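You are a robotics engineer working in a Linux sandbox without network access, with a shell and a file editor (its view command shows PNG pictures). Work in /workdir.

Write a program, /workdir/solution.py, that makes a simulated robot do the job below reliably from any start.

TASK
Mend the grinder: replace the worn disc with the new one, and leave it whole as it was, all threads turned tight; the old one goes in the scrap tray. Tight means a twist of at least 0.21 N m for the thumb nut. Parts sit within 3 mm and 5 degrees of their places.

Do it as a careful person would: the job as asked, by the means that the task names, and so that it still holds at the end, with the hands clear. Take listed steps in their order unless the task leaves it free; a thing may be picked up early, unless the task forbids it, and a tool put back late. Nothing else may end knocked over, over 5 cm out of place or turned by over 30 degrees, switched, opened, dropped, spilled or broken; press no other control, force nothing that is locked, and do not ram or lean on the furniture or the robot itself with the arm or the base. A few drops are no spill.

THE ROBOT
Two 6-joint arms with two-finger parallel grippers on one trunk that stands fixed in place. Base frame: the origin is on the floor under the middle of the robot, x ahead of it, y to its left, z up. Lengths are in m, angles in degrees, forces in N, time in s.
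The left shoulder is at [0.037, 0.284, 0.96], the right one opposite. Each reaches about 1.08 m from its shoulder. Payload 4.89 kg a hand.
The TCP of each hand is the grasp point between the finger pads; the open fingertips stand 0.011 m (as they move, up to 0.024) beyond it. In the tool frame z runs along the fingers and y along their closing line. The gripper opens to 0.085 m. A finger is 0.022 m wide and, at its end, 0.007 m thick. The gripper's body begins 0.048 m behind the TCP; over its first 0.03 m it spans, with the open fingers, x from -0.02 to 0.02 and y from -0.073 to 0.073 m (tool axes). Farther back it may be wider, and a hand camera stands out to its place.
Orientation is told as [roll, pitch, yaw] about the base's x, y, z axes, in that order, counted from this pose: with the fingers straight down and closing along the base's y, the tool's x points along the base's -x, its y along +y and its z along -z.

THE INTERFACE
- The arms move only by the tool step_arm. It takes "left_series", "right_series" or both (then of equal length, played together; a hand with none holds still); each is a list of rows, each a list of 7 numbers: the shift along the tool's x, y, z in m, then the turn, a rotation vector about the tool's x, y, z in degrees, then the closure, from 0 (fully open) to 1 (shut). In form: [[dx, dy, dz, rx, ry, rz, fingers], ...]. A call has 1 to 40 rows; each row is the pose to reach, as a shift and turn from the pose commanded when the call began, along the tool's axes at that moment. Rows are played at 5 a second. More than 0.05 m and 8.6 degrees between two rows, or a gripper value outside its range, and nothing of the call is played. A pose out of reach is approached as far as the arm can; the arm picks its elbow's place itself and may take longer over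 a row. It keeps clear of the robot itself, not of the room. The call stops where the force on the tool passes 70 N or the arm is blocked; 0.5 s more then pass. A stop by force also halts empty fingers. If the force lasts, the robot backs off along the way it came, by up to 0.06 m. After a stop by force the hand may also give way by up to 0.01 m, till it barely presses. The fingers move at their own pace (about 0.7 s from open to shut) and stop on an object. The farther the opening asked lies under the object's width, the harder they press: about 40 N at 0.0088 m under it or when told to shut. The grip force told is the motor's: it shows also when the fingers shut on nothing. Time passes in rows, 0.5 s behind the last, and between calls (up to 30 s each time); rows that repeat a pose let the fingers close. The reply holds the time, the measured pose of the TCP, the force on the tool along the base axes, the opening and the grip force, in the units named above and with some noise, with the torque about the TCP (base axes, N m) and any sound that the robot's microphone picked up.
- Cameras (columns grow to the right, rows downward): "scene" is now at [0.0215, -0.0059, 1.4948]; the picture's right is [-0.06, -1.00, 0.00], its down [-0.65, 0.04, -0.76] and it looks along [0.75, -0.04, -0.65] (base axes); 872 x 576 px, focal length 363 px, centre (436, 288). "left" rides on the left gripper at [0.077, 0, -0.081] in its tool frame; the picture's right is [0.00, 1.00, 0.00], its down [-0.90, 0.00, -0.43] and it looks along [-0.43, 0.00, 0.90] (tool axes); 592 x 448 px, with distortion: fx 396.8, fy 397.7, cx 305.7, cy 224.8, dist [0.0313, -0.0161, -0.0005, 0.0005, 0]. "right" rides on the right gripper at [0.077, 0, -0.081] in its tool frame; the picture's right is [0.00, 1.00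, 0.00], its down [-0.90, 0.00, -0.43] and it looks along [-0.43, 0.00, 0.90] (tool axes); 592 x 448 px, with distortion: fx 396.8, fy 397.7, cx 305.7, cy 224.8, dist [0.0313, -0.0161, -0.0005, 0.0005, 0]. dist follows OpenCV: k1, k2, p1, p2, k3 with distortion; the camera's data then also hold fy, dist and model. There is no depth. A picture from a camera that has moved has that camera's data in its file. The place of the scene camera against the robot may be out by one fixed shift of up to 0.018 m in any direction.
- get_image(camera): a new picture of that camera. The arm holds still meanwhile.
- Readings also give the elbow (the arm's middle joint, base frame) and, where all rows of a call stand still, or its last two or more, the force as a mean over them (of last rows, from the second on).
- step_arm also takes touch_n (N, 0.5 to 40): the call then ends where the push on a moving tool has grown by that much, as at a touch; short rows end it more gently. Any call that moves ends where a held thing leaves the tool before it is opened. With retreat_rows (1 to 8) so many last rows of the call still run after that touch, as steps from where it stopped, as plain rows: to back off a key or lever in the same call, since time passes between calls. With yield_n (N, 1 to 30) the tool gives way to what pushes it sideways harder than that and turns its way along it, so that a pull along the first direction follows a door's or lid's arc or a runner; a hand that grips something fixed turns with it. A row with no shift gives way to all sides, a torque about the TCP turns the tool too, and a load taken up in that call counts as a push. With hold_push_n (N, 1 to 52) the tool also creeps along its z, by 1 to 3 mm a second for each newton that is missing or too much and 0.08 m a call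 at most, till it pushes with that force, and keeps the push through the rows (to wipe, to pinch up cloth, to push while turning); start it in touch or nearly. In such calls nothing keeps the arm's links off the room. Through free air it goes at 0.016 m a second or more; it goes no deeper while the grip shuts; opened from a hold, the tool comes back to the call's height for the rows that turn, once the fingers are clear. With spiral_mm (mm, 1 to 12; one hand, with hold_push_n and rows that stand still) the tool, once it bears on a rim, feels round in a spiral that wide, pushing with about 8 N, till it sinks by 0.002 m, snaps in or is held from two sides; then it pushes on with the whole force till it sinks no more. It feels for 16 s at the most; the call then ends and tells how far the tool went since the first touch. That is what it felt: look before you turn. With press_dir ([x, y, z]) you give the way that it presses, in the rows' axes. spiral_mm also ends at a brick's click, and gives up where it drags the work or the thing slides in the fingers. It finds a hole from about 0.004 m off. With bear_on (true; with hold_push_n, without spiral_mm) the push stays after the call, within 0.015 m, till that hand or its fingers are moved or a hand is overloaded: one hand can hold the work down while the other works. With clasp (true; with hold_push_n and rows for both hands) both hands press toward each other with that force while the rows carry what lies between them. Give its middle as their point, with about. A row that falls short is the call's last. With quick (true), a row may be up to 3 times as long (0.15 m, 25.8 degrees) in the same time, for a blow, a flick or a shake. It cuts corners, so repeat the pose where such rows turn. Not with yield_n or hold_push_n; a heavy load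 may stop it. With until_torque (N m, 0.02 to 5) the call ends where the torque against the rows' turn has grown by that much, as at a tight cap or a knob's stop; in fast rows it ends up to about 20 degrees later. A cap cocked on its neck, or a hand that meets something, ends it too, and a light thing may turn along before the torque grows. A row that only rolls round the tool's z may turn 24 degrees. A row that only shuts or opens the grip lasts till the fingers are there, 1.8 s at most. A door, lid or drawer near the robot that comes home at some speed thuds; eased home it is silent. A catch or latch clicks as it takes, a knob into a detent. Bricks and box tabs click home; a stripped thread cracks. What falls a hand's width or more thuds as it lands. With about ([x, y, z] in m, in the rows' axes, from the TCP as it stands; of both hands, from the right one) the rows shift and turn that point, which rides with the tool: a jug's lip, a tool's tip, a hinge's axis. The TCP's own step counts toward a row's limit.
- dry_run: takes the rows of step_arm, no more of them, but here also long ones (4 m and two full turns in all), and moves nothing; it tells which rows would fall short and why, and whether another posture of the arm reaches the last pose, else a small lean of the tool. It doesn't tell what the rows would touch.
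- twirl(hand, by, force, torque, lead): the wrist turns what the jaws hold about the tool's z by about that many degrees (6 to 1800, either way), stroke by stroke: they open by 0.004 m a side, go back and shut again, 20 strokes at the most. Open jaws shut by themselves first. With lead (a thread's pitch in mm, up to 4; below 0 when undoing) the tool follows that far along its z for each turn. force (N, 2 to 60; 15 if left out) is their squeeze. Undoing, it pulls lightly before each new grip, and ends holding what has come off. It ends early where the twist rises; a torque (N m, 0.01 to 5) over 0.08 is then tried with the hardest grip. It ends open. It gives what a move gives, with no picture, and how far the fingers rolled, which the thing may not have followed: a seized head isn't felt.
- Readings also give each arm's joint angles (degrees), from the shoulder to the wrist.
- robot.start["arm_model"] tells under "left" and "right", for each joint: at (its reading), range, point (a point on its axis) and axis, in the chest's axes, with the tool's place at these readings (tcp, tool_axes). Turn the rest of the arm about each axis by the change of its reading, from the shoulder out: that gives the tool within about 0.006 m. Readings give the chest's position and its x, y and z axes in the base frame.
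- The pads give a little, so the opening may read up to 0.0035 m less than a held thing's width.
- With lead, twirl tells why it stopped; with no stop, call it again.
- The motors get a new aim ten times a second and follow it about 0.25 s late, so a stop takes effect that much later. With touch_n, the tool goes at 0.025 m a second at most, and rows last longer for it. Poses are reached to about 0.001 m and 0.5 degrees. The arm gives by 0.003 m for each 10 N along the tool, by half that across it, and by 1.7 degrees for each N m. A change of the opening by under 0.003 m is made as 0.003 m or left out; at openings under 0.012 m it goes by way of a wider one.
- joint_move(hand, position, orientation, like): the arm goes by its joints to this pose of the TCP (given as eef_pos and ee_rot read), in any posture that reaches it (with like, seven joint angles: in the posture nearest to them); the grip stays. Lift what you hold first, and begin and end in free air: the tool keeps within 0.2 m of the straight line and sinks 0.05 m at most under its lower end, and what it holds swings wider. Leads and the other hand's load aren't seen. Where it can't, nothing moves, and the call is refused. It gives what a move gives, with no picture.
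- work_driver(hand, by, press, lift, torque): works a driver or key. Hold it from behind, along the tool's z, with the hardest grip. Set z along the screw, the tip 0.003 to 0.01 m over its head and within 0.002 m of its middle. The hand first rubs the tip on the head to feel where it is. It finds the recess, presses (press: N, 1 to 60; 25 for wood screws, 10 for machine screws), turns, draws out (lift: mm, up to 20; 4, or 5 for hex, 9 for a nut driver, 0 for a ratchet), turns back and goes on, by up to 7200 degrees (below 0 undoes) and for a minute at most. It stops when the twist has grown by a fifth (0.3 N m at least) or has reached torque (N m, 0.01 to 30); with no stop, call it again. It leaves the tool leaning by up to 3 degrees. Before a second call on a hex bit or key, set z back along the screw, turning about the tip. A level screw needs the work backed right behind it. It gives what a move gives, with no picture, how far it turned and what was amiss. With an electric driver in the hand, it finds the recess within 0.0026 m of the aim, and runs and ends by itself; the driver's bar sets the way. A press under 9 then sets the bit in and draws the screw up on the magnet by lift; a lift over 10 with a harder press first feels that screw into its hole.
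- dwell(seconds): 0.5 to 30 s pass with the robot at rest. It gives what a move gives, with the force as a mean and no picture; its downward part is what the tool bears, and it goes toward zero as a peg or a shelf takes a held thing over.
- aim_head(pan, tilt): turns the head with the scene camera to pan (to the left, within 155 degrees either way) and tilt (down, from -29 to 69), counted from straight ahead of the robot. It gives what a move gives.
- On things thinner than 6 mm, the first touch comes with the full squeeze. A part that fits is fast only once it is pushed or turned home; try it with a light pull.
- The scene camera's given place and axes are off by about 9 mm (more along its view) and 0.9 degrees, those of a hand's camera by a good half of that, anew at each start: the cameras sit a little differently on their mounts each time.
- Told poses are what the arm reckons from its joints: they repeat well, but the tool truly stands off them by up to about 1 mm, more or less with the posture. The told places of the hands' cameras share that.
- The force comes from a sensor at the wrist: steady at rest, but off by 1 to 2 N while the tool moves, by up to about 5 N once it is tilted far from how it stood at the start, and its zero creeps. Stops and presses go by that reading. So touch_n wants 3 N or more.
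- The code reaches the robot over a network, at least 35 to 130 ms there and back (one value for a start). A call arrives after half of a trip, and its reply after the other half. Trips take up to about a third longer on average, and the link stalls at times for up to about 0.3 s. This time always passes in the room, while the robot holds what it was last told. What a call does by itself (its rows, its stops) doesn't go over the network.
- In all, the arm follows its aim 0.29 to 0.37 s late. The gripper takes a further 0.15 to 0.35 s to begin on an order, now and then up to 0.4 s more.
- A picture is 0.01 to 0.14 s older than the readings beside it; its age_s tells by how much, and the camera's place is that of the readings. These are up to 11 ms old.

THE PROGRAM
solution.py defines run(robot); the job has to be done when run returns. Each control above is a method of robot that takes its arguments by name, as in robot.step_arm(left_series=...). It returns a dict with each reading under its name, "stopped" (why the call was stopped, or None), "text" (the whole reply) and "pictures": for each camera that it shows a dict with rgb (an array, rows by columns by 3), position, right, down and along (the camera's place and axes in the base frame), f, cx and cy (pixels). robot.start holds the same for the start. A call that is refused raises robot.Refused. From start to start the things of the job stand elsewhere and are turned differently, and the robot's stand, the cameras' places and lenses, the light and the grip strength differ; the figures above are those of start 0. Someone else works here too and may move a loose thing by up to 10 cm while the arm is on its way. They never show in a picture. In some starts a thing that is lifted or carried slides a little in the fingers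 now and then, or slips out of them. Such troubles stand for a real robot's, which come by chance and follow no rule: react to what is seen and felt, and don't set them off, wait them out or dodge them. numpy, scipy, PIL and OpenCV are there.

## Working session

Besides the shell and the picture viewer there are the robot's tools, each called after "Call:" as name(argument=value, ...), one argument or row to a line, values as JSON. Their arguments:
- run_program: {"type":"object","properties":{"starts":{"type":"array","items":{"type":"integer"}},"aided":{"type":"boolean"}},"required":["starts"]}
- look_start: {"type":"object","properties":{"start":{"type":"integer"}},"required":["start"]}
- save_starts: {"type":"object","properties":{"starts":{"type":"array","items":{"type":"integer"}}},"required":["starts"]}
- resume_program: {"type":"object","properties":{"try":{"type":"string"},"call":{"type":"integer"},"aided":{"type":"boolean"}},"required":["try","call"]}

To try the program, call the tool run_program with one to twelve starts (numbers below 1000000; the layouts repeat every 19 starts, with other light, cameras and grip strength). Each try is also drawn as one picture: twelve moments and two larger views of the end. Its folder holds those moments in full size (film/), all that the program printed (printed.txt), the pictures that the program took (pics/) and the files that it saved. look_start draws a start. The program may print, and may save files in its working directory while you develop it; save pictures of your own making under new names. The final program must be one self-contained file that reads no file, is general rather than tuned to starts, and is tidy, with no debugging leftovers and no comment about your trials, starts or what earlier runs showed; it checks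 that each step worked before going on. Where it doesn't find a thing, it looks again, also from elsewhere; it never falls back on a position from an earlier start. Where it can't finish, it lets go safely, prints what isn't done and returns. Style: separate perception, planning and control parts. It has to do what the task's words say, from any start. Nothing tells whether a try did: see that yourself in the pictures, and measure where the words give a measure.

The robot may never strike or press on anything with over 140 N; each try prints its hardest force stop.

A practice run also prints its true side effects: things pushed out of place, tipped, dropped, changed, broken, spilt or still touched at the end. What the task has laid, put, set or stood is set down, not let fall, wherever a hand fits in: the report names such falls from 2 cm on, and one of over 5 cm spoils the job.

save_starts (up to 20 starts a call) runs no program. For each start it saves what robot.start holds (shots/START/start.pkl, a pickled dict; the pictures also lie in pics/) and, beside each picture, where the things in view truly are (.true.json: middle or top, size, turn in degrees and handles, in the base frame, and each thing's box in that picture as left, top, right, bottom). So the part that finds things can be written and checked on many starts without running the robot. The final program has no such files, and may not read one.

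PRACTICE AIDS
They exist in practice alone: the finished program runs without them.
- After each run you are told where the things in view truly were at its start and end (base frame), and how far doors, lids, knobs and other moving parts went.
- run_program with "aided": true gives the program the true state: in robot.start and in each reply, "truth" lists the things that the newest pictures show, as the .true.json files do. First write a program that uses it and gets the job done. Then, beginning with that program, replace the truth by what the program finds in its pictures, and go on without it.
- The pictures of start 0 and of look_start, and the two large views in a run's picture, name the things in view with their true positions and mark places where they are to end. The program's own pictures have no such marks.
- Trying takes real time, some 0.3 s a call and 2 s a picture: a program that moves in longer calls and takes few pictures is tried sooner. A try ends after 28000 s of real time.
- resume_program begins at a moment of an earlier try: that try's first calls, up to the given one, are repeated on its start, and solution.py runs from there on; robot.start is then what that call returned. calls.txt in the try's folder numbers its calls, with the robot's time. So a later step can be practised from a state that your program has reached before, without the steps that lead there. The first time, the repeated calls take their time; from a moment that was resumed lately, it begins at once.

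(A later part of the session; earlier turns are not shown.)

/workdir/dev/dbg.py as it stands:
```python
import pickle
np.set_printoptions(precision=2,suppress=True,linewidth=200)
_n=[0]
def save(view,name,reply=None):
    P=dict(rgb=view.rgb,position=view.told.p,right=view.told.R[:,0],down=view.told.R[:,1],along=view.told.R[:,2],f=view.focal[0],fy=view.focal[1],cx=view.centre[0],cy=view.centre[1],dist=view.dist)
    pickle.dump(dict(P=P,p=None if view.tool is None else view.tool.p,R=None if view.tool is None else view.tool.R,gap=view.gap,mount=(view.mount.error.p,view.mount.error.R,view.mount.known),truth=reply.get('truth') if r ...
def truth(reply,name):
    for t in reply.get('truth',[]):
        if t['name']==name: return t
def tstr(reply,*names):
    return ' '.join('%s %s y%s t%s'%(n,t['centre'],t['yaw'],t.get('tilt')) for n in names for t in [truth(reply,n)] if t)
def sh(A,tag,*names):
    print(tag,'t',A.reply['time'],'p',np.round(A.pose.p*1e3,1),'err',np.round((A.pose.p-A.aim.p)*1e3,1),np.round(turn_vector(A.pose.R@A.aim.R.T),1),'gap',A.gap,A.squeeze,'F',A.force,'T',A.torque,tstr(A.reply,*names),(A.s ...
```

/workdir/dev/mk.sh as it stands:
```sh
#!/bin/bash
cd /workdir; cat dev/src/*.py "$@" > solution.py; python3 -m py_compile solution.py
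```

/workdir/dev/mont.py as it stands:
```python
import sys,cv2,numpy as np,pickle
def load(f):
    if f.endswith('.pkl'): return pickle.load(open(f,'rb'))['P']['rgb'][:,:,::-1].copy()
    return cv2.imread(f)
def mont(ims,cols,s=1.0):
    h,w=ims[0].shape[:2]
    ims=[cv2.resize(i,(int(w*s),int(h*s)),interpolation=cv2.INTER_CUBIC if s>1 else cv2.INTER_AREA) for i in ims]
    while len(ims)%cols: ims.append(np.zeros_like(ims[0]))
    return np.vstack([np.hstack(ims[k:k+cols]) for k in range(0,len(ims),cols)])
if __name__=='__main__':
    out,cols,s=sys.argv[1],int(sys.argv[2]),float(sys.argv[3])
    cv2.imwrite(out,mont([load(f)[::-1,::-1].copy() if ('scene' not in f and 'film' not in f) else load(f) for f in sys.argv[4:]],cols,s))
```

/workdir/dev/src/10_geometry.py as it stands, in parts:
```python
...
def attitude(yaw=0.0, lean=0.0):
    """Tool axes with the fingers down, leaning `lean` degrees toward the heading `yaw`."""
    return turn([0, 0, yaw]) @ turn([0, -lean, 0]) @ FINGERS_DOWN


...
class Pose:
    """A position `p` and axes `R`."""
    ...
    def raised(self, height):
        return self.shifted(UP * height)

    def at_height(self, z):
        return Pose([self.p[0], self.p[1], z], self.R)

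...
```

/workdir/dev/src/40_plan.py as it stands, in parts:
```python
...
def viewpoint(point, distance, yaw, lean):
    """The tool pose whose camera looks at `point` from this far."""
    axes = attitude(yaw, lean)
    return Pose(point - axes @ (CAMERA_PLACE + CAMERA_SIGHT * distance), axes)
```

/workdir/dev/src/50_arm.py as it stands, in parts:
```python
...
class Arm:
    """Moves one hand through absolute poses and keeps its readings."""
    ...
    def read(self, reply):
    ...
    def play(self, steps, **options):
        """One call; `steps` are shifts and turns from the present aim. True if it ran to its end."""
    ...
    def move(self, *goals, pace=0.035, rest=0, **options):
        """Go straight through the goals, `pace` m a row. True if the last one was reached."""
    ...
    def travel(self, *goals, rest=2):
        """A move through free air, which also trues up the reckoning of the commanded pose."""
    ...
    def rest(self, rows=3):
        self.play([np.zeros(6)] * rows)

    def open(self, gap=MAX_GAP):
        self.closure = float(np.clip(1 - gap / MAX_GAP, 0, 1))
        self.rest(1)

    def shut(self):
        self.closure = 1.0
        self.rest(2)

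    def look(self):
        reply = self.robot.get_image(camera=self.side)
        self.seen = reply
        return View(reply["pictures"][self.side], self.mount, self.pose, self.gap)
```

```bash
cd /workdir; cut -c1-250 runs/010_start0/printed.txt | head -50
```

```text
at nut t 949.2 p [661.4 170.6 767.9] err [1.1 0.4 0.4] [-0.1  0.1  0. ] gap 0.0503 0.1 F [0.5 0.7 0.2] T [-0.1   0.06 -0.01]   
wound t 957.3 p [799.9  -0.2 900.4] wr 160.4 gap 0.0296 F [ 0.6  1.  -0.8] T [-0.14  0.05 -0.03]  
on tip t 961.0 p [799.4  -0.1 870.7] err [-0.6 -0.1 -0. ] [-0.1 -0.  -0.2] gap 0.0296 40.0 F [0.5 0.8 0. ] T [-0.09  0.11  0.01]  stopped in row 8 (left hand): the force on the tool changed by as much as was asked; the c 
    TRUTH thumb nut [0.8, 0.0, 0.852] y-8.0 t0 [0.843, 0.861]
press t 962.6 p [799.4  -0.1 870.7] wr 160.3 gap 0.0296 F [0.8 0.8 0.3] T [-0.11  0.09  0.03]  
    TRUTH thumb nut [0.8, 0.0, 0.852] y-8.0 t0 [0.843, 0.861]
turn t 964.2 p [800.4   0.2 870.1] wr 64.1 gap 0.0296 F [1.7 0.3 2.9] T [-0.06  0.07  0.04]  
    TRUTH thumb nut [0.8, 0.0, 0.851] y-105.0 t0 [0.842, 0.86]
turn t 965.9 p [800.4  -0.9 869.8] wr -32.0 gap 0.0296 F [0.8 0.4 3. ] T [-0.09  0.06  0.02]  
    TRUTH thumb nut [0.8, 0.0, 0.851] y159.0 t0 [0.842, 0.86]
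turn t 967.5 p [799.3  -0.4 869.7] wr -127.5 gap 0.0296 F [0.5 0.2 2.6] T [-0.08  0.09  0.02]  
    TRUTH thumb nut [0.8, 0.0, 0.851] y64.0 t0 [0.842, 0.86]
regrip t 973.7 p [799.7  -0.4 869.2] wr 160.4 gap 0.0293 F [ 0.1 -0.1  0.3] T [-0.1   0.1  -0.04]  
turn t 978.0 p [799.8  -0.3 868.2] wr -127.8 gap 0.0293 F [0.5 0.3 0.3] T [-0.05  0.01  0.  ]  
    TRUTH thumb nut [0.8, 0.0, 0.85] y136.0 t0 [0.841, 0.859]
regrip t 984.0 p [799.9  -0.2 867.8] wr 160.2 gap 0.03 F [ 0.8  0.5 -0.1] T [-0.01  0.08  0.  ]  
turn t 987.9 p [799.8  -0.3 866.9] wr -127.5 gap 0.03 F [0.6 0.6 0.1] T [-0.06  0.05  0.01]  
    TRUTH thumb nut [0.8, 0.0, 0.849] y-152.0 t0 [0.84, 0.858]
regrip t 994.1 p [799.8  -0.2 867. ] wr 160.5 gap 0.0296 F [0.6 0.5 0.4] T [-0.09  0.08  0.  ]  
turn t 998.4 p [799.7  -0.4 865.9] wr -127.5 gap 0.0296 F [0.3 0.4 0.2] T [-0.05  0.06  0.  ]  
    TRUTH thumb nut [0.8, 0.0, 0.848] y-80.0 t0 [0.839, 0.857]
regrip t 1004.8 p [799.7  -0.5 865.9] wr 160.3 gap 0.03 F [1.3 1.  0.1] T [-0.05  0.08 -0.03]  
turn t 1008.8 p [799.8  -0.6 865. ] wr -127.8 gap 0.03 F [0.7 0.7 0.3] T [-0.1   0.07  0.03]  
    TRUTH thumb nut [0.8, 0.0, 0.847] y-8.0 t0 [0.838, 0.856]
regrip t 1015.0 p [799.9  -0.7 865.3] wr 160.4 gap 0.0296 F [1.4 1.3 0.2] T [-0.06  0.07  0.02]  
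turn t 1018.1 p [800.1  -0.3 864.1] wr -127.6 gap 0.0296 F [1.6 0.  1. ] T [-0.07  0.11 -0.04]  
    TRUTH thumb nut [0.8, 0.0, 0.846] y64.0 t0 [0.837, 0.855]
regrip t 1024.2 p [799.9  -0.4 863.7] wr 160.5 gap 0.0293 F [0.7 0.8 0.4] T [-0.13  0.09 -0.02]  
turn t 1028.5 p [799.9  -0.6 862.8] wr -127.8 gap 0.0293 F [0.5 0.2 0.7] T [-0.07  0.07 -0.02]  
    TRUTH thumb nut [0.8, 0.0, 0.845] y136.0 t0 [0.836, 0.854]
regrip t 1034.6 p [799.8  -0.5 862.6] wr 160.3 gap 0.03 F [1.6 0.7 0.4] T [-0.1   0.17  0.02]  
turn t 1036.7 p [800.1  -0.6 862.3] wr 24.5 gap 0.0296 F [0.2 0.6 1. ] T [-0.06  0.03 -0.04] stopped in row 8 (left hand): the torque grew by the amount asked; the commanded pose is now the measured one 
    TRUTH thumb nut [0.8, 0.0, 0.844] y19.0 t0 [0.835, 0.853]
rest t 1038.1 p [800.1  -0.6 862.3] wr 24.5 gap 0.0296 F [0.3 1.  1. ] T [-0.13  0.09 -0.02]  
open t 1039.4 p [800.1  -0.6 862.3] wr 24.5 gap 0.0416 F [0.6 0.5 0.3] T [-0.08  0.06 -0.02]  
regrip t 1043.5 p [800.   -0.6 862.4] wr 84.7 gap 0.0304 F [0.3 1.1 1.1] T [-0.1   0.11 -0.03]  
tight t 1045.7 p [800.   -0.6 862.4] wr 82.7 gap 0.0304 F [0.8 1.1 0.4] T [-0.14  0.07  0.  ]  
    TRUTH thumb nut [0.8, 0.0, 0.844] y17.0 t0 [0.835, 0.853]
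tight t 1048.0 p [800.   -0.6 862.4] wr 80.6 gap 0.0304 F [0.4 0.9 0.5] T [-0.09  0.08 -0.01]  
    TRUTH thumb nut [0.8, 0.0, 0.844] y15.0 t0 [0.835, 0.853]
tight t 1050.3 p [800.   -0.6 862.4] wr 78.7 gap 0.0304 F [1.  0.3 0.5] T [-0.02  0.13  0.  ]  
    TRUTH thumb nut [0.8, 0.0, 0.844] y13.0 t0 [0.835, 0.853]
tight t 1052.6 p [800.   -0.6 862.3] wr 76.7 gap 0.0304 F [0.4 0.8 0.8] T [-0.09  0.06  0.  ]  
    TRUTH thumb nut [0.8, 0.0, 0.844] y11.0 t0 [0.835, 0.853]
tight t 1055.0 p [800.   -0.6 862.3] wr 74.7 gap 0.0304 F [1.6 0.2 0.5] T [-0.15 -0.07  0.02]  
    TRUTH thumb nut [0.8, 0.0, 0.844] y9.0 t0 [0.835, 0.853]
tight t 1057.2 p [799.9  -0.4 862.2] wr 72.9 gap 0.0304 F [1.8 0.3 0.1] T [-0.03  0.13  0.08]  
    TRUTH thumb nut [0.8, 0.0, 0.844] y7.0 t0 [0.835, 0.853]
tight t 1059.5 p [799.9  -0.4 862.2] wr 71.0 gap 0.0304 F [1.4 0.  0.3] T [0.12 0.25 0.12]  
    TRUTH thumb nut [0.8, 0.0, 0.844] y6.0 t0 [0.835, 0.853]
```

```bash
cd /workdir; grep -n "twirl\|twist" -A2 runs/004_start0/printed.txt | cut -c1-330 | head -30; awk '$2>1027 && $2<1046' runs/010_start0/calls.txt
```

```text
17:twirl t 188.8 p [ 8.003e-01 -6.000e-04  8.638e-01] rot [0.0, -0.3, -0.4] gap 0.0456 gf 0.0 F [-0.4  0.1 -0.3] T [-0.04 -0.07 -0.01] J [20.5, 57.1, 0.0, 45.5, 102.9, 90.2, 20.9] stop None
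18-    ['fingers rolled: -360.0', 'strokes: 5']
19-      T clamp washer [0.8, 0.0, 0.831] -90.0 0 [0.826, 0.835]
--
22:twirl t 228.0 p [ 7.997e-01 -7.000e-04  8.651e-01] rot [0.5, -0.5, -0.6] gap 0.0445 gf 0.1 F [-0.2  0.5 -0.2] T [-0.08 -0.03  0.01] J [20.4, 56.6, 0.0, 46.3, 103.5, 89.7, 21.0] stop None
23-    ['fingers rolled: -360.0', 'strokes: 4']
24-      T clamp washer [0.8, 0.0, 0.831] -90.0 0 [0.826, 0.835]
--
27:twirl t 266.1 p [ 8.003e-01 -7.000e-04  8.671e-01] rot [0.9, -0.4, 0.0] gap 0.0445 gf 0.1 F [-0.2  0.7  0.1] T [-0.11 -0.04  0.  ] J [20.2, 56.5, 0.0, 46.2, 103.4, 89.2, 20.3] stop None
28-    ['fingers rolled: -360.0', 'strokes: 4']
29-      T clamp washer [0.8, 0.0, 0.831] -90.0 0 [0.826, 0.835]
--
32:twirl t 304.9 p [ 0.7999 -0.0011  0.8681] rot [1.6, -0.5, 0.3] gap 0.0445 gf 0.1 F [-0.5  0.4 -0.1] T [-0.05 -0.08  0.  ] J [20.1, 56.1, 0.0, 46.9, 104.0, 88.7, 19.8] stop None
33-    ['fingers rolled: -360.0', 'strokes: 4']
34-      T clamp washer [0.8, 0.0, 0.831] -90.0 0 [0.826, 0.835]
294 1028.5 s step_arm
295 1028.5 s get_image
296 1029.8 s step_arm
297 1032.9 s step_arm
298 1034.6 s step_arm
299 1036.7 s step_arm
300 1036.8 s get_image
301 1038.1 s step_arm
302 1039.4 s step_arm
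303 1040.7 s step_arm
304 1042.2 s step_arm
305 1043.5 s step_arm
306 1044.4 s step_arm
307 1045.7 s step_arm
308 1045.8 s get_image
```

```bash
cd /workdir; cat > dev/h.py <<'EOF'
def down(A,z,tag,n=4,pace=0.003):
    ok=A.move(A.aim.at_height(z),pace=pace,touch_n=n); sh(A,tag); return ok
def T(robot,*names):
    r=robot.get_image(camera='scene'); print('    TRUTH',tstr(r,*names)); return r
def roll(A,deg,lead=0.00125,per=24,**o):
    n=int(np.ceil(abs(deg)/per))
    return A.play([np.array([0,0,lead*deg/360,0,0,deg])*k/n for k in range(1,n+1)],**o)
def s2(A,tag):
    t=truth(A.reply,'thumb nut')
    print(tag,'t',A.reply['time'],'p',np.round(A.pose.p*1e3,1),'wr',A.wrist,'gap',A.gap,A.squeeze,'F',A.force,'T',A.torque,'nut',t and t['yaw'],(A.stopped or '')[:60],[l for l in A.reply['text'].split('\n') if not l.startswith(('left','right','time','chest','head','stopped in'))] or '')
EOF
cat > dev/e9.py <<'EOF'
def run(robot):
    L,R=Arm(robot,'left'),Arm(robot,'right')
    L.rest(3); print(L.reply['text'][:400])
    for th in (0.15,0.25,0.35,0.5):
        roll(L,50,0,per=2,until_torque=th); s2(L,'tighten %s'%th); T(robot,'thumb nut')
        L.open(0.042); roll(L,-30,0); L.shut(); T(robot,'thumb nut')
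        ok=roll(L,-30,0,per=2,until_torque=th*0.6); s2(L,'   undo %s'%(th*0.6)); T(robot,'thumb nut')
        if not ok: roll(L,-25,0,per=3); s2(L,'   undo rest'); T(robot,'thumb nut')
    for tq in (0.25,0.4,0.8):
        L.read(robot.twirl(hand='left',by=90,torque=tq,lead=1.25,force=30)); s2(L,'twirl %s'%tq); T(robot,'thumb nut')
EOF
dev/mk.sh dev/dbg.py dev/h.py dev/e9.py
```

```text
(no output)
```

Call:
resume_program(
  try="010_start0",
  call=305,
  aided=true,
)

```text
start 0: the program ran to its end; ended at 1127 s after 47 calls; force stops 0; side effects: none; picture: runs/011_start0/film.png
truly, at the start (base frame, m): new disc middle [0.762, 0.191, 0.752], turned 129.0 degrees; clamp washer middle [0.8, 0.0, 0.831], turned -90.0 degrees; splash guard middle [0.8, 0.0, 0.822], turned -90.0 degrees; drip feeder middle [0.865, -0.005, 0.89], turned -90.0 degrees; thumb nut middle [0.8, 0.0, 0.844], turned -90.0 degrees; worn disc middle [0.8, 0.0, 0.814], turned -90.0 degrees; lap scrap top [0.774, -0.21, 0.744], turned -105.0 degrees; scrap tray middle [0.774, -0.21, 0.754], turned -105.0 degrees
truly, at the end (base frame, m): new disc middle [0.8, 0.0, 0.814], turned 124.0 degrees; clamp washer middle [0.8, 0.0, 0.831], turned -90.0 degrees; splash guard middle [0.72, -0.415, 0.76], turned -90.0 degrees; thumb nut middle [0.8, 0.0, 0.844], turned -1.0 degrees; worn disc middle [0.773, -0.21, 0.756], turned -90.0 degrees; lap scrap top [0.774, -0.21, 0.744], turned -105.0 degrees; scrap tray middle [0.774, -0.21, 0.754], turned -105.0 degrees; leaflet middle [1.072, -0.188, 0.873], turned -86.0 degrees
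296 40.2 F [0.8 0.8 0.8] T [-0.03  0.33 -0.21] nut None stopped in row 15 (left hand): the torque grew by the amount 
    TRUTH 
    TRUTH thumb nut [0.8, 0.0, 0.844] y7.0 t0
   undo 0.15 t 1063.4 p [800.2  -0.4 862.4] wr 132.2 gap 0.0296 39.8 F [ 0.4  0.7 -0.1] T [-0.05 -0.17  0.21] nut 7.0 stopped in row 2 (left hand): the torque grew by the amount  
    TRUTH thumb nut [0.8, 0.0, 0.844] y7.0 t0
   undo rest t 1066.0 p [800.2  -0.3 862.4] wr 156.8 gap 0.0296 39.3 F [0.  0.  0.6] T [ 0.04  0.02 -0.05] nut 31.0  
    TRUTH thumb nut [0.8, 0.0, 0.844] y31.0 t0
tighten 0.35 t 1069.9 p [800.1  -0.4 862.3] wr 129.0 gap 0.0296 40.0 F [1.4 0.9 0.2] T [-0.1   0.23 -0.14] nut 4.0 stopped in row 15 (left hand): the torque grew by the amount 
    TRUTH 
    TRUTH thumb nut [0.8, 0.0, 0.844] y4.0 t0
   undo 0.21 t 1075.3 p [800.2  -0.3 862.3] wr 160.0 gap 0.0304 39.3 F [ 1.1  0.5 -0.1] T [-0.05  0.13  0.32] nut 4.0 stopped in row 3 (left hand): the torque grew by the amount  
    TRUTH thumb nut [0.8, 0.0, 0.844] y4.0 t0
   undo rest t 1077.5 p [799.8  -0.  862.3] wr 175.0 gap 0.0296 40.1 F [-2.3 -1.4  0.4] T [-0.07  0.11 -0.2 ] nut 4.0  
    TRUTH thumb nut [0.8, 0.0, 0.844] y4.0 t0
tighten 0.5 t 1079.6 p [800.   -0.1 862.3] wr 169.9 gap 0.0296 39.4 F [ 0.7  0.7 -0.2] T [-0.27  0.23 -0.06] nut 2.0 stopped in row 4 (left hand): the torque grew by the amount  
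    TRUTH thumb nut [0.8, 0.0, 0.844] y2.0 t0
    TRUTH thumb nut [0.8, 0.0, 0.844] y2.0 t0
   undo 0.3 t 1084.8 p [799.6  -0.1 862.5] wr 175.3 gap 0.0296 39.7 F [-1.8 -5.2  0.4] T [0.13 0.01 0.04] nut 2.0  
    TRUTH thumb nut [0.8, 0.0, 0.844] y2.0 t0
   undo rest t 1086.2 p [799.5   0.1 862.5] wr 175.4 gap 0.0296 39.9 F [-3.9 -9.3  0.4] T [ 0.06  0.09 -0.11] nut 2.0  
    TRUTH thumb nut [0.8, 0.0, 0.844] y2.0 t0
twirl 0.25 t 1098.5 p [799.9  -0.3 862.7] wr 175.4 gap 0.0445 0.1 F [1.2 0.8 0.2] T [-0.1   0.14 -0.03] nut 2.0 the twist at the wrist rose to the torque asked for ['fingers rolled: 0.0', 'strokes: 2', 'stopped: the twist at the wrist rose to the torque asked for']
    TRUTH thumb nut [0.8, 0.0, 0.844] y2.0 t0
twirl 0.4 t 1117.4 p [800.1  -0.2 862.4] wr 81.1 gap 0.0445 0.0 F [ 1.   0.6 -0.1] T [-0.08  0.1  -0.02] nut 0.0  ['fingers rolled: 90.0', 'strokes: 3']
    TRUTH thumb nut [0.8, 0.0, 0.844] y0.0 t0
twirl 0.8 t 1127.2 p [799.8  -0.2 862.1] wr -8.8 gap 0.0445 0.1 F [1.2 0.9 0.2] T [-0.13  0.15 -0.03] nut -1.0  ['fingers rolled: 90.0', 'strokes: 2']
    TRUTH thumb nut [0.8, 0.0, 0.844] y-1.0 t0
```

```bash
cd /workdir; cut -c1-300 runs/011_start0/printed.txt | head -22
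```

```text
time: 1044.8
left_eef_pos: [0.8001, -0.0002, 0.8624]
left_ee_rot: [0.0, 0.0, 64.2]
left_ft_force: [0.7, 0.7, 0.6]
left_mean force: [0.51, 0.95, 0.79]
left_ft_torque: [-0.06, 0.08, 0.0]
left_finger_gap: 0.0304
left_finger_force: 40.2
left_joint angles: [20.5, 57.3, 0.0, 45.2, 102.5, 90.0, 84.7]
left_elbow: [0.393, 0.2879, 1.189]
right_eef_pos: [0.45, -0.4991, 1.0503]
right_ee_rot: [-0.1, 0.0, -0.3]
tighten 0.15 t 1046.9 p [800.1  -0.2 862.3] wr 72.6 gap 0.0304 39.9 F [0.6 1.4 0.1] T [-0.3  -0.14 -0.19] nut 7.0 stopped in row 8 (left hand): the torque grew by the amount  
    TRUTH thumb nut [0.8, 0.0, 0.844] y7.0 t0
    TRUTH 
   undo 0.09 t 1051.7 p [800.1  -0.3 862.4] wr 103.3 gap 0.0296 40.0 F [0.6 0.9 0.1] T [-0.13 -0.04  0.15] nut None stopped in row 2 (left hand): the torque grew by the amount  
    TRUTH 
   undo rest t 1054.3 p [800.1  -0.3 862.4] wr 128.1 gap 0.0296 39.7 F [0.9 0.6 0.2] T [-0.09  0.07 -0.04] nut None  
    TRUTH 
tighten 0.25 t 1058.1 p [800.1  -0.3 862.3] wr 101.0 gap 0.0296 40.2 F [0.8 0.8 0.8] T [-0.03  0.33 -0.21] nut None stopped in row 15 (left hand): the torque grew by the amount 
    TRUTH 
    TRUTH thumb nut [0.8, 0.0, 0.844] y7.0 t0
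```

```bash
cd /workdir; cat > dev/e9.py <<'EOF'
def run(robot):
    L,R=Arm(robot,'left'),Arm(robot,'right')
    def nut():
        t=truth(robot.get_image(camera='left'),'thumb nut'); return t and t['yaw']
    roll(L,8,0)
    out=[]
    for k in range(40):
        roll(L,2,0); out.append('%.0f:%.2f/%d%s'%(L.wrist,L.torque[2],L.gap*1e4,'/n%s'%nut() if k%2 else ''))
    print(' '.join(out))
    out=[]
    for k in range(25):
        roll(L,-2,0); out.append('%.0f:%.2f/%d%s'%(L.wrist,L.torque[2],L.gap*1e4,'/n%s'%nut() if k%2 else ''))
    print(' '.join(out))
EOF
dev/mk.sh dev/dbg.py dev/h.py dev/e9.py
```

```text
(no output)
```

Call:
resume_program(
  try="010_start0",
  call=305,
  aided=true,
)

```text
start 0: the program ran to its end; ended at 1106 s after 98 calls; force stops 0; side effects: lap nut is still touched; picture: runs/012_start0/film.png
truly, at the start (base frame, m): new disc middle [0.762, 0.191, 0.752], turned 129.0 degrees; clamp washer middle [0.8, 0.0, 0.831], turned -90.0 degrees; splash guard middle [0.8, 0.0, 0.822], turned -90.0 degrees; drip feeder middle [0.865, -0.005, 0.89], turned -90.0 degrees; thumb nut middle [0.8, 0.0, 0.844], turned -90.0 degrees; worn disc middle [0.8, 0.0, 0.814], turned -90.0 degrees; lap scrap top [0.774, -0.21, 0.744], turned -105.0 degrees; scrap tray middle [0.774, -0.21, 0.754], turned -105.0 degrees
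truly, at the end (base frame, m): new disc middle [0.8, 0.0, 0.814], turned 124.0 degrees; clamp washer middle [0.8, 0.0, 0.831], turned -91.0 degrees; splash guard middle [0.72, -0.415, 0.76], turned -90.0 degrees; thumb nut middle [0.8, 0.0, 0.844], turned 37.0 degrees; worn disc middle [0.773, -0.21, 0.756], turned -90.0 degrees; lap scrap top [0.774, -0.21, 0.744], turned -105.0 degrees; scrap tray middle [0.774, -0.21, 0.754], turned -105.0 degrees; leaflet middle [1.072, -0.188, 0.873], turned -86.0 degrees
75:0.04/304 73:0.15/304/n7.0 71:0.23/304 69:0.24/300/n5.0 67:0.22/300 65:0.16/300/n5.0 63:0.09/300 61:0.09/296/n5.0 59:0.09/296 57:0.13/293/n5.0 55:0.21/296 53:0.24/296/n5.0 51:0.31/296 49:0.36/296/n4.0 48:0.43/296 46:0.50/296/n2.0 44:0.44/296 41:0.30/296/n2.0 39:0.36/296 37:0.40/296/n1.0 35:0.41/293 34:0.48/296/n1.0 32:0.47/296 29:0.45/300/n1.0 27:0.44/300 25:0.37/300/n1.0 23:0.33/304 21:0.28/304/n1.0 19:0.25/304 17:0.22/300/n1.0 15:0.15/300 13:0.12/300/n1.0 11:0.08/296 9:0.09/296/n1.0 7:0.16/293 5:0.20/296/n1.0 3:0.23/296 1:0.33/296/n1.0 -0:0.50/296 -2:0.48/296/n0.0
-2:-0.32/296 -0:-0.48/296/n1.0 2:-0.31/296 4:-0.37/296/n1.0 6:-0.41/296 8:-0.47/293/n1.0 10:-0.51/296 12:-0.47/296/n2.0 14:-0.35/296 16:-0.22/296/n6.0 19:-0.07/296 21:-0.04/296/n11.0 23:-0.04/296 25:-0.04/296/n15.0 27:-0.03/296 29:-0.05/296/n19.0 31:-0.04/296 33:-0.01/296/n23.0 35:-0.05/296 37:-0.03/296/n27.0 39:-0.03/296 41:-0.04/296/n31.0 43:-0.04/296 45:-0.04/296/n35.0 47:-0.04/296
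```

```bash
cd /workdir; tail -1 runs/010_start0/calls.txt; cat dev/e2.py | head -60; cat > dev/e10.py <<'EOF'
def run(robot):
    L,R=Arm(robot,'left'),Arm(robot,'right')
    V=attitude()
    L.travel(Pose([0.6,0.35,1.0],V)); L.open(0.05)
    R.open(0.02)
    R.travel(Pose([0.72,-0.415-0.0455,0.95],V)); v=R.look(); save(v,'g0',R.seen)
    R.travel(R.aim.at_height(0.82)); down(R,0.792,'at guard'); R.shut(); sh(R,'grip')
    R.travel(R.aim.at_height(0.93)); v=R.look(); save(v,'g1',R.seen); print(tstr(R.seen,'splash guard'))
    R.travel(Pose([0.8,-0.0455,0.93],V))
    for dx,dy in [(-0.004,0),(0,0.003),(0.002,0),(0,-0.0015),(0,0)]:
        R.travel(Pose([0.8+dx,dy-0.0455,0.875],V),rest=3)
        ok=down(R,0.85,'insert %s %s'%(dx,dy),n=4,pace=0.003); v=R.look(); print('   ',tstr(R.seen,'splash guard'))
        if (dx,dy)!=(0,0): R.move(R.aim.at_height(0.875),pace=0.01)
    R.open(0.02); R.travel(R.aim.at_height(0.95)); v=R.look(); save(v,'g2',R.seen); print(tstr(R.seen,'splash guard'))
    R.travel(Pose([0.45,-0.5,1.05],V))
    W=attitude(0,20)
    L.travel(viewpoint([0.71,0.335,0.77],0.22,0,10)); v=L.look(); save(v,'g3',L.seen); print(tstr(L.seen,'drip feeder'))
    L.travel(viewpoint([0.71,0.335,0.77],0.22,60,0)); v=L.look(); save(v,'g4',L.seen)
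    L.travel(viewpoint([0.71,0.335,0.77],0.22,0,0)); v=L.look(); save(v,'g5',L.seen)
    t=truth(L.seen,'drip feeder'); print(t)
    c=np.array(t['centre'])
    # socket centre is 0.033 ahead of the box's middle
    g=Pose([c[0]+0.033-0.006,c[1]+0.005,0.771],W)
    L.travel(g.raised(0.09)); v=L.look(); save(v,'g6',L.seen); L.travel(g.raised(0.04)); L.move(g,pace=0.004,touch_n=4); sh(L,'at feeder'); L.shut(); sh(L,'grip'); v=L.look(); save(v,'g7',L.seen)
    L.travel(g.at_height(0.96)); v=L.look(); save(v,'g8',L.seen); print(tstr(L.seen,'drip feeder'))
    L.travel(Pose([0.892,0,0.96],W))
    for dx,dy in [(-0.004,0),(0,0.003),(0.002,0),(0,-0.0015),(0,0)]:
        L.travel(Pose([0.892+dx,dy,0.925],W),rest=3)
        ok=down(L,0.885,'insert %s %s'%(dx,dy),n=4,pace=0.003); v=L.look(); print('   ',tstr(L.seen,'drip feeder'))
        if (dx,dy)!=(0,0): L.move(L.aim.at_height(0.925),pace=0.01)
    L.open(0.05); L.travel(L.aim.at_height(0.98)); v=L.look(); save(v,'g9',L.seen); print(tstr(L.seen,'drip feeder'))
EOF
dev/mk.sh dev/dbg.py dev/h.py dev/e10.py
```

```text
350 1079.0 s step_arm
def tr(r,*names):
    for t in r.get('truth',[]):
        if not names or t['name'] in names: print('      T',t['name'],t.get('centre'),t['yaw'],t.get('tilt'),t.get('foot_top_z'))
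def run(robot):
    L=Arm(robot,'left'); R=Arm(robot,'right')
    L.go([0.6,0.25,1.0],rot_of([0,0,0]));L.show('go')
    for k in range(3):
        L.take(robot.dwell(seconds=0.5)); L.show('dwell')
    for d in [0.0003,0.0003,0.0003,-0.0003,-0.0003,-0.0003,0.001,-0.001]:
        L.step([[d,d,d,0,0,0,0]]); L.show('nudge %g'%d)
    L.step([[0.01,0,0,0,0,0,0]]); L.show('x')
    L.step([[0,0,0,0,0,0,0]]*3); L.show('still')
    L.step([[0,0,0,0,0,24,0]]); L.show('roll')
    L.step([[0,0,0,0,0,0,0]]*3); L.show('still')
    L.step([[0,0,0,0,0,-24,0]]); L.show('roll')
    for g in [0,0.2,0.4,0.6,0.8,1.0]:
        L.fingers(g); L.show('g%g'%g); L.pic('f%d'%(g*10))
    # touch table with shut fingers
    L.go([0.65,0.3,0.79],rot_of([0,0,0])); L.show('above')
    L.go([0.65,0.3,0.74],step=0.002,touch_n=3); L.show('touch')
    L.step([[0,0,0,0,0,0,1]]*3); L.show('still')
    L.step([[0,0,-0.01,0,0,0,1]]); L.show('up')
    for g in [0.6,0.45,0]:
        L.go([0.65,0.3,0.775],rot_of([0,0,0]),grip=g,hold=4); L.show('above')
        L.go([0.65,0.3,0.74],step=0.001,touch_n=3); L.show('touch')
        L.step([[0,0,0,0,0,0,g]]*3); L.show('still')
        L.step([[0,0,-0.02,0,0,0,g]]); L.show('up')
    L.go([0.7,0.1,1.0],rot_of([0,-20,0]),grip=0.4)
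    # feeder by its socket
    Rt=rot_of([0,-20,0])
    L.go([0.898,0,0.95],Rt); L.show(); L.pic('a0')
    L.go([0.898,0,0.882],Rt,step=0.01,touch_n=5); L.show(); L.pic('a1')
    L.fingers(1); L.show('grip'); tr(L.pic('a2') and robot.get_image(camera='scene'),'drip feeder')
    for z in [0.892,0.902,0.912,0.925,0.94]:
        L.go([0.898,0,z],Rt,step=0.003,touch_n=15); L.show('lift'); tr(L.r,'drip feeder')
    L.pic('a3')
    view(R,[0.89,0,0.89],0.22,[0,-55,70]); R.show(); R.pic('a4')
    R.go([0.6,-0.3,1.05],rot_of([0,0,0]))
    L.go([0.8,0.1,0.96],Rt)
    L.go([0.72,0.34,0.94],Rt)
    L.go([0.72,0.34,0.79],Rt); L.show()
    L.go([0.72,0.34,0.74],Rt,step=0.002,touch_n=3); L.show('down'); tr(robot.get_image(camera='scene'),'drip feeder')
    L.open_to(0.05); L.show()
    L.go([0.70,0.34,0.87],Rt); L.pic('a5'); tr(robot.get_image(camera='scene'))
```

Call:
resume_program(
  try="010_start0",
  call=350,
  aided=true,
)

```text
start 0: the program ran to its end; ended at 1180 s after 71 calls; force stops 0; side effects: none; picture: runs/013_start0/film.png
truly, at the start (base frame, m): new disc middle [0.762, 0.191, 0.752], turned 129.0 degrees; clamp washer middle [0.8, 0.0, 0.831], turned -90.0 degrees; splash guard middle [0.8, 0.0, 0.822], turned -90.0 degrees; drip feeder middle [0.865, -0.005, 0.89], turned -90.0 degrees; thumb nut middle [0.8, 0.0, 0.844], turned -90.0 degrees; worn disc middle [0.8, 0.0, 0.814], turned -90.0 degrees; lap scrap top [0.774, -0.21, 0.744], turned -105.0 degrees; scrap tray middle [0.774, -0.21, 0.754], turned -105.0 degrees
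truly, at the end (base frame, m): new disc middle [0.8, 0.0, 0.814], turned 124.0 degrees; clamp washer middle [0.8, 0.0, 0.831], turned -90.0 degrees; splash guard middle [0.799, 0.0, 0.822], turned -90.0 degrees; drip feeder middle [0.865, -0.005, 0.89], turned -90.0 degrees; thumb nut middle [0.8, 0.0, 0.844], turned 5.0 degrees; worn disc middle [0.773, -0.21, 0.756], turned -90.0 degrees; lap scrap top [0.774, -0.21, 0.744], turned -105.0 degrees; leaflet middle [1.072, -0.188, 0.873], turned -86.0 degrees; scrap tray middle [0.774, -0.21, 0.754], turned -105.0 degrees
  0.4 -0. ] [ 0.  -0.1  0.2] gap 0.0047 37.5 F [-1.1  0.3  1.9] T [-0.07 -0.2  -0.05]  stopped in row 9 (right hand): the force on the tool changed by as much as was asked; the  
    splash guard [0.799, -0.001, 0.822] y-90.0 t0
insert 0 0 t 1125.2 p [799.7 -45.5 853.7] err [-0.3  0.  -0. ] [ 0.  -0.   0.2] gap 0.0047 36.7 F [-0.6  0.4  0.1] T [-0.07 -0.12 -0.04]  stopped in row 9 (right hand): the force on the tool changed by as much as was asked; the  
    splash guard [0.799, 0.0, 0.822] y-90.0 t0
splash guard [0.799, 0.0, 0.822] y-90.0 t0
drip feeder [0.688, 0.335, 0.771] y-90.0 t0
{'name': 'drip feeder', 'centre': [0.688, 0.335, 0.771], 'size': [0.056, 0.085, 0.061], 'yaw': -90.0, 'tilt': 0, 'foot_top_z': [0.74, 0.801]}
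at feeder t 1146.5 p [714.8 340.1 771.2] err [-0.2  0.1  0.2] [ 0.  -0.   0.1] gap 0.0496 0.1 F [-0.3 -0.3  0. ] T [ 0.08 -0.14  0.01]   
grip t 1148.2 p [714.7 340.1 771.4] err [-0.3  0.1  0.4] [0.1 0.  0.1] gap 0.0199 40.0 F [-0.5  0.  -0.3] T [ 0.07 -0.18  0.01]   
drip feeder [0.688, 0.335, 0.959] y-89.0 t0
insert -0.004 0 t 1157.6 p [887.7   0.5 917.3] err [-0.3  0.5 -0. ] [ 0.  -0.1  0.1] gap 0.0199 39.9 F [-0.5  0.2  0.4] T [ 0.04 -0.18  0.  ]  stopped in row 6 (left hand): the force on the tool changed by as much as was asked; the c 
    drip feeder [0.862, -0.005, 0.916] y-90.0 t0
insert 0 0.003 t 1161.8 p [892.3   3.2 917.5] err [0.3 0.2 0.1] [ 0.  -0.1  0.1] gap 0.0199 39.6 F [ 0.1 -0.9  0.5] T [ 0.14 -0.13  0.02]  stopped in row 5 (left hand): the force on the tool changed by as much as was asked; the c 
    drip feeder [0.866, -0.002, 0.916] y-90.0 t0
insert 0.002 0 t 1166.0 p [893.4  -0.4 916.1] err [-0.6 -0.4 -0. ] [ 0.  -0.   0.1] gap 0.0199 39.7 F [-0.7 -0.1 -0.8] T [ 0.05 -0.16 -0.01]  stopped in row 5 (left hand): the force on the tool changed by as much as was asked; the c 
    drip feeder [0.867, -0.005, 0.916] y-90.0 t0
insert 0 -0.0015 t 1170.4 p [892.   -1.2 917.5] err [0.  0.3 0.1] [ 0.  -0.1  0.1] gap 0.0199 39.9 F [ 0.2 -0.2  0.2] T [ 0.06 -0.12  0.  ]  stopped in row 5 (left hand): the force on the tool changed by as much as was asked; the c 
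    drip feeder [0.866, -0.006, 0.916] y-90.0 t0
insert 0 0 t 1176.4 p [892.1  -0.3 891.4] err [ 0.1 -0.3 -0. ] [ 0.  -0.1  0.1] gap 0.0199 39.8 F [ 0.1 -0.5  0.2] T [ 0.13 -0.13  0.02]  stopped in row 14 (left hand): the force on the tool changed by as much as was asked; the  
    drip feeder [0.866, -0.005, 0.891] y-90.0 t0
drip feeder [0.865, -0.005, 0.89] y-90.0 t2
```

```bash
cd /workdir; cut -c1-175 runs/013_start0/printed.txt | head -16;  python3 dev/mont.py /tmp/m2.png 4 0.7 runs/013_start0/g{0,1,2,3,4,5,6,7,8,9}.pkl
```

```text
at guard t 1092.4 p [ 719.9 -460.   791.7] err [-0.1  0.2 -0.3] [-0.   0.  -0.1] gap 0.0196 0.1 F [0.2 0.5 0.3] T [-0.09  0.01 -0.04]   
grip t 1094.1 p [ 719.9 -460.   791.7] err [-0.1  0.2 -0.3] [-0.1 -0.   0.4] gap 0.0047 37.5 F [-0.4  0.7  0.7] T [-0.09  0.08 -0.04]   
splash guard [0.72, -0.415, 0.898] y-90.0 t0
insert -0.004 0 t 1103.8 p [795.6 -45.3 859.3] err [-0.3  0.2 -0. ] [-0.1 -0.   0.2] gap 0.0047 37.0 F [-0.4  0.4 -0.4] T [-0.1  -0.1  -0.06]  stopped in row 8 (right hand): t
    splash guard [0.795, 0.0, 0.828] y-90.0 t0
insert 0 0.003 t 1108.8 p [799.8 -43.  857.6] err [-0.2 -0.5 -0. ] [-0.  -0.   0.2] gap 0.0047 37.0 F [-0.3  0.4 -0.1] T [-0.15 -0.05 -0.05]  stopped in row 9 (right hand): th
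    splash guard [0.799, 0.002, 0.827] y-90.0 t1
insert 0.002 0 t 1114.2 p [801.6 -45.3 853.8] err [-0.4  0.2  0. ] [ 0.  -0.1  0.2] gap 0.0047 37.3 F [-1.2  0.7  0.8] T [-0.11 -0.19 -0.02]  stopped in row 9 (right hand): th
    splash guard [0.801, 0.0, 0.822] y-90.0 t0
insert 0 -0.0015 t 1119.6 p [799.7 -46.6 853.6] err [-0.3  0.4 -0. ] [ 0.  -0.1  0.2] gap 0.0047 37.5 F [-1.1  0.3  1.9] T [-0.07 -0.2  -0.05]  stopped in row 9 (right hand): 
    splash guard [0.799, -0.001, 0.822] y-90.0 t0
insert 0 0 t 1125.2 p [799.7 -45.5 853.7] err [-0.3  0.  -0. ] [ 0.  -0.   0.2] gap 0.0047 36.7 F [-0.6  0.4  0.1] T [-0.07 -0.12 -0.04]  stopped in row 9 (right hand): the fo
    splash guard [0.799, 0.0, 0.822] y-90.0 t0
splash guard [0.799, 0.0, 0.822] y-90.0 t0
drip feeder [0.688, 0.335, 0.771] y-90.0 t0
{'name': 'drip feeder', 'centre': [0.688, 0.335, 0.771], 'size': [0.056, 0.085, 0.061], 'yaw': -90.0, 'tilt': 0, 'foot_top_z': [0.74, 0.801]}
```

View /tmp/m2.png

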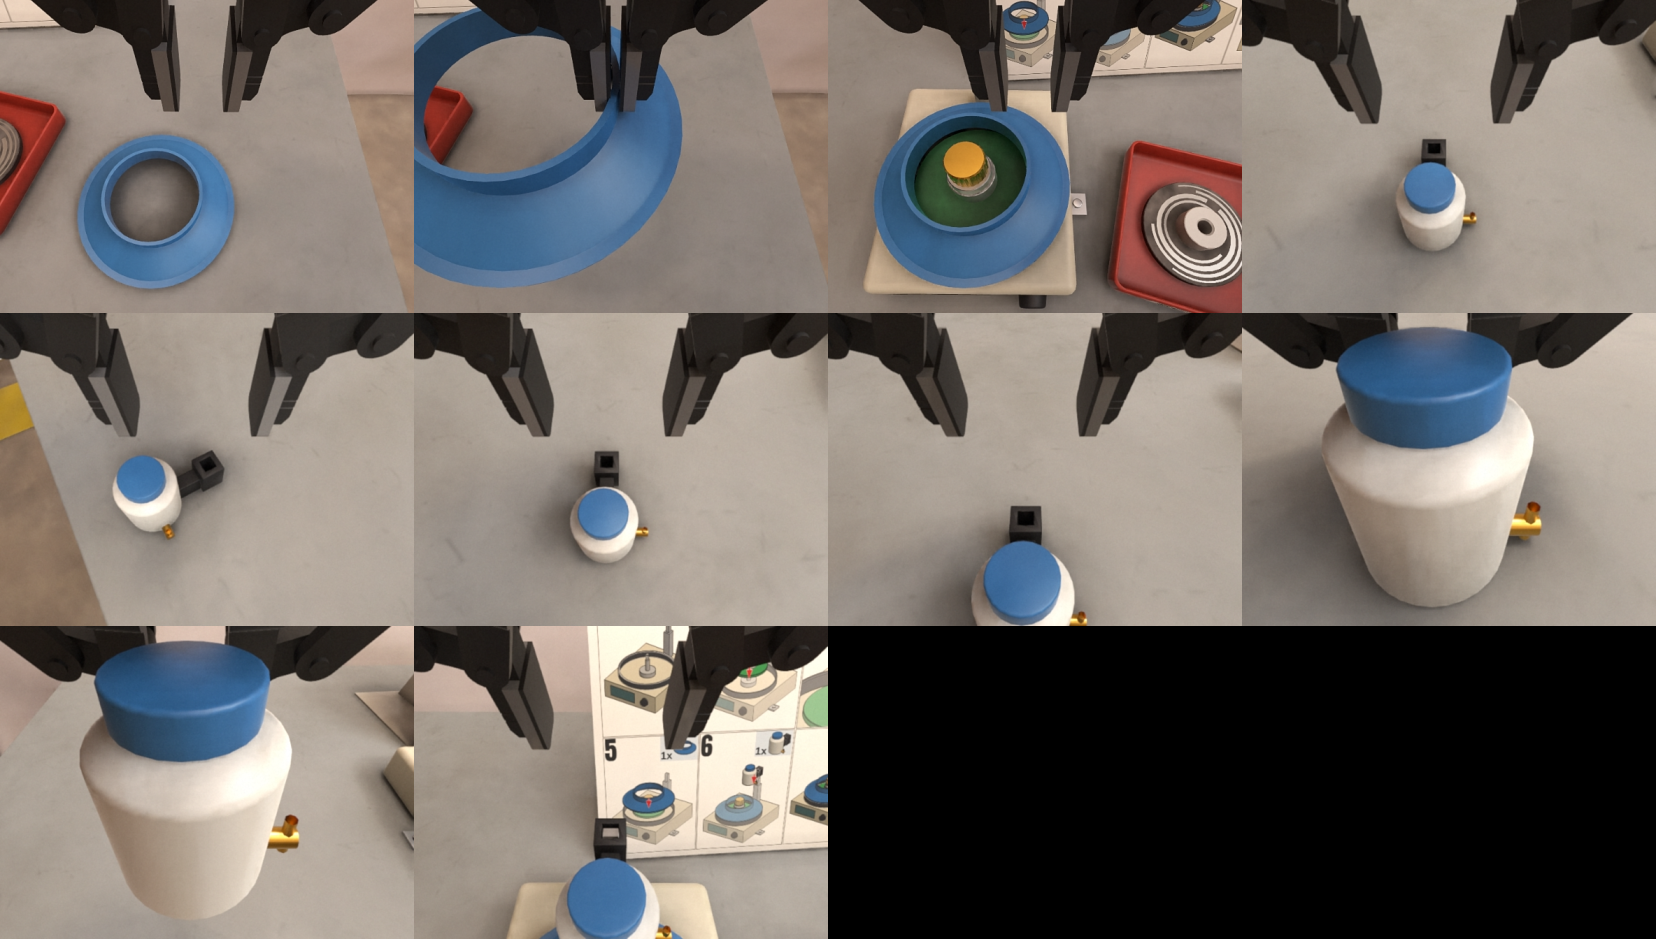

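```bash
cd /workdir; cat > /tmp/col.py <<'EOF'
import cv2,json,glob,numpy as np
from collections import defaultdict
S=defaultdict(list)
for s in range(19):
    for cam in ('scene','left','right'):
        f=glob.glob(f'shots/{s}/pics/*{cam}.png')[0]
        im=cv2.imread(f); lab=cv2.cvtColor(im.astype(np.float32)/255,cv2.COLOR_BGR2Lab)
        T=json.load(open(f.replace('.png','.true.json')))['things']
        for t in T:
            if t['name'] in('new disc','splash guard','scrap tray') and 'box' in t:
                l,tp,r,b=t['box']
                if r-l<15 or b-tp<15 or min(l,tp)<2 or r>im.shape[1]-3 or b>im.shape[0]-3: continue
                p=lab[tp:b,l:r].reshape(-1,3); C=np.hypot(p[:,1],p[:,2]); h=np.degrees(np.arctan2(p[:,2],p[:,1]))
                h0={'new disc':140,'splash guard':-95,'scrap tray':35}[t['name']]
                m=(abs((h-h0+180)%360-180)<35)&(C>10)
                if m.mean()<0.15: print('low',s,cam,t['name'],m.mean()); continue
                S[t['name']].append((np.median(p[m,0]),np.median(C[m]),np.median(h[m])))
                if t['name']=='new disc':
                    q=np.median(lab[max(tp-8,0):b+8,max(l-8,0):l].reshape(-1,3),0); S['table'].append((q[0],np.hypot(q[1],q[2]),np.degrees(np.arctan2(q[2],q[1]))))
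for k,v in S.items():
    v=np.array(v); print(k,len(v),'L',np.percentile(v[:,0],[0,10,50,90,100]).round(),'C',np.percentile(v[:,1],[0,10,50,90,100]).round(),'h',np.percentile(v[:,2],[0,10,50,90,100]).round())
EOF
python3 /tmp/col.py; python3 - <<'EOF'
import cv2,glob,sys
sys.path.insert(0,'/workdir/dev')
from mont import mont
ims=[cv2.imread(glob.glob(f'/workdir/shots/{s}/pics/*scene.png')[0])[130:430,130:730] for s in range(19)]
cv2.imwrite('/tmp/m2.png',mont(ims,4,0.72))
EOF
```

```text
new disc 38 L [38. 42. 48. 58. 64.] C [33. 35. 38. 45. 49.] h [140. 141. 144. 146. 149.]
table 38 L [40. 46. 52. 62. 73.] C [ 1.  2.  5.  9. 10.] h [-55.  32.  70.  95. 132.]
splash guard 47 L [31. 37. 43. 50. 56.] C [21. 22. 26. 31. 34.] h [-99. -97. -92. -87. -85.]
scrap tray 22 L [34. 35. 40. 45. 55.] C [41. 43. 48. 55. 60.] h [31. 33. 35. 36. 37.]
```

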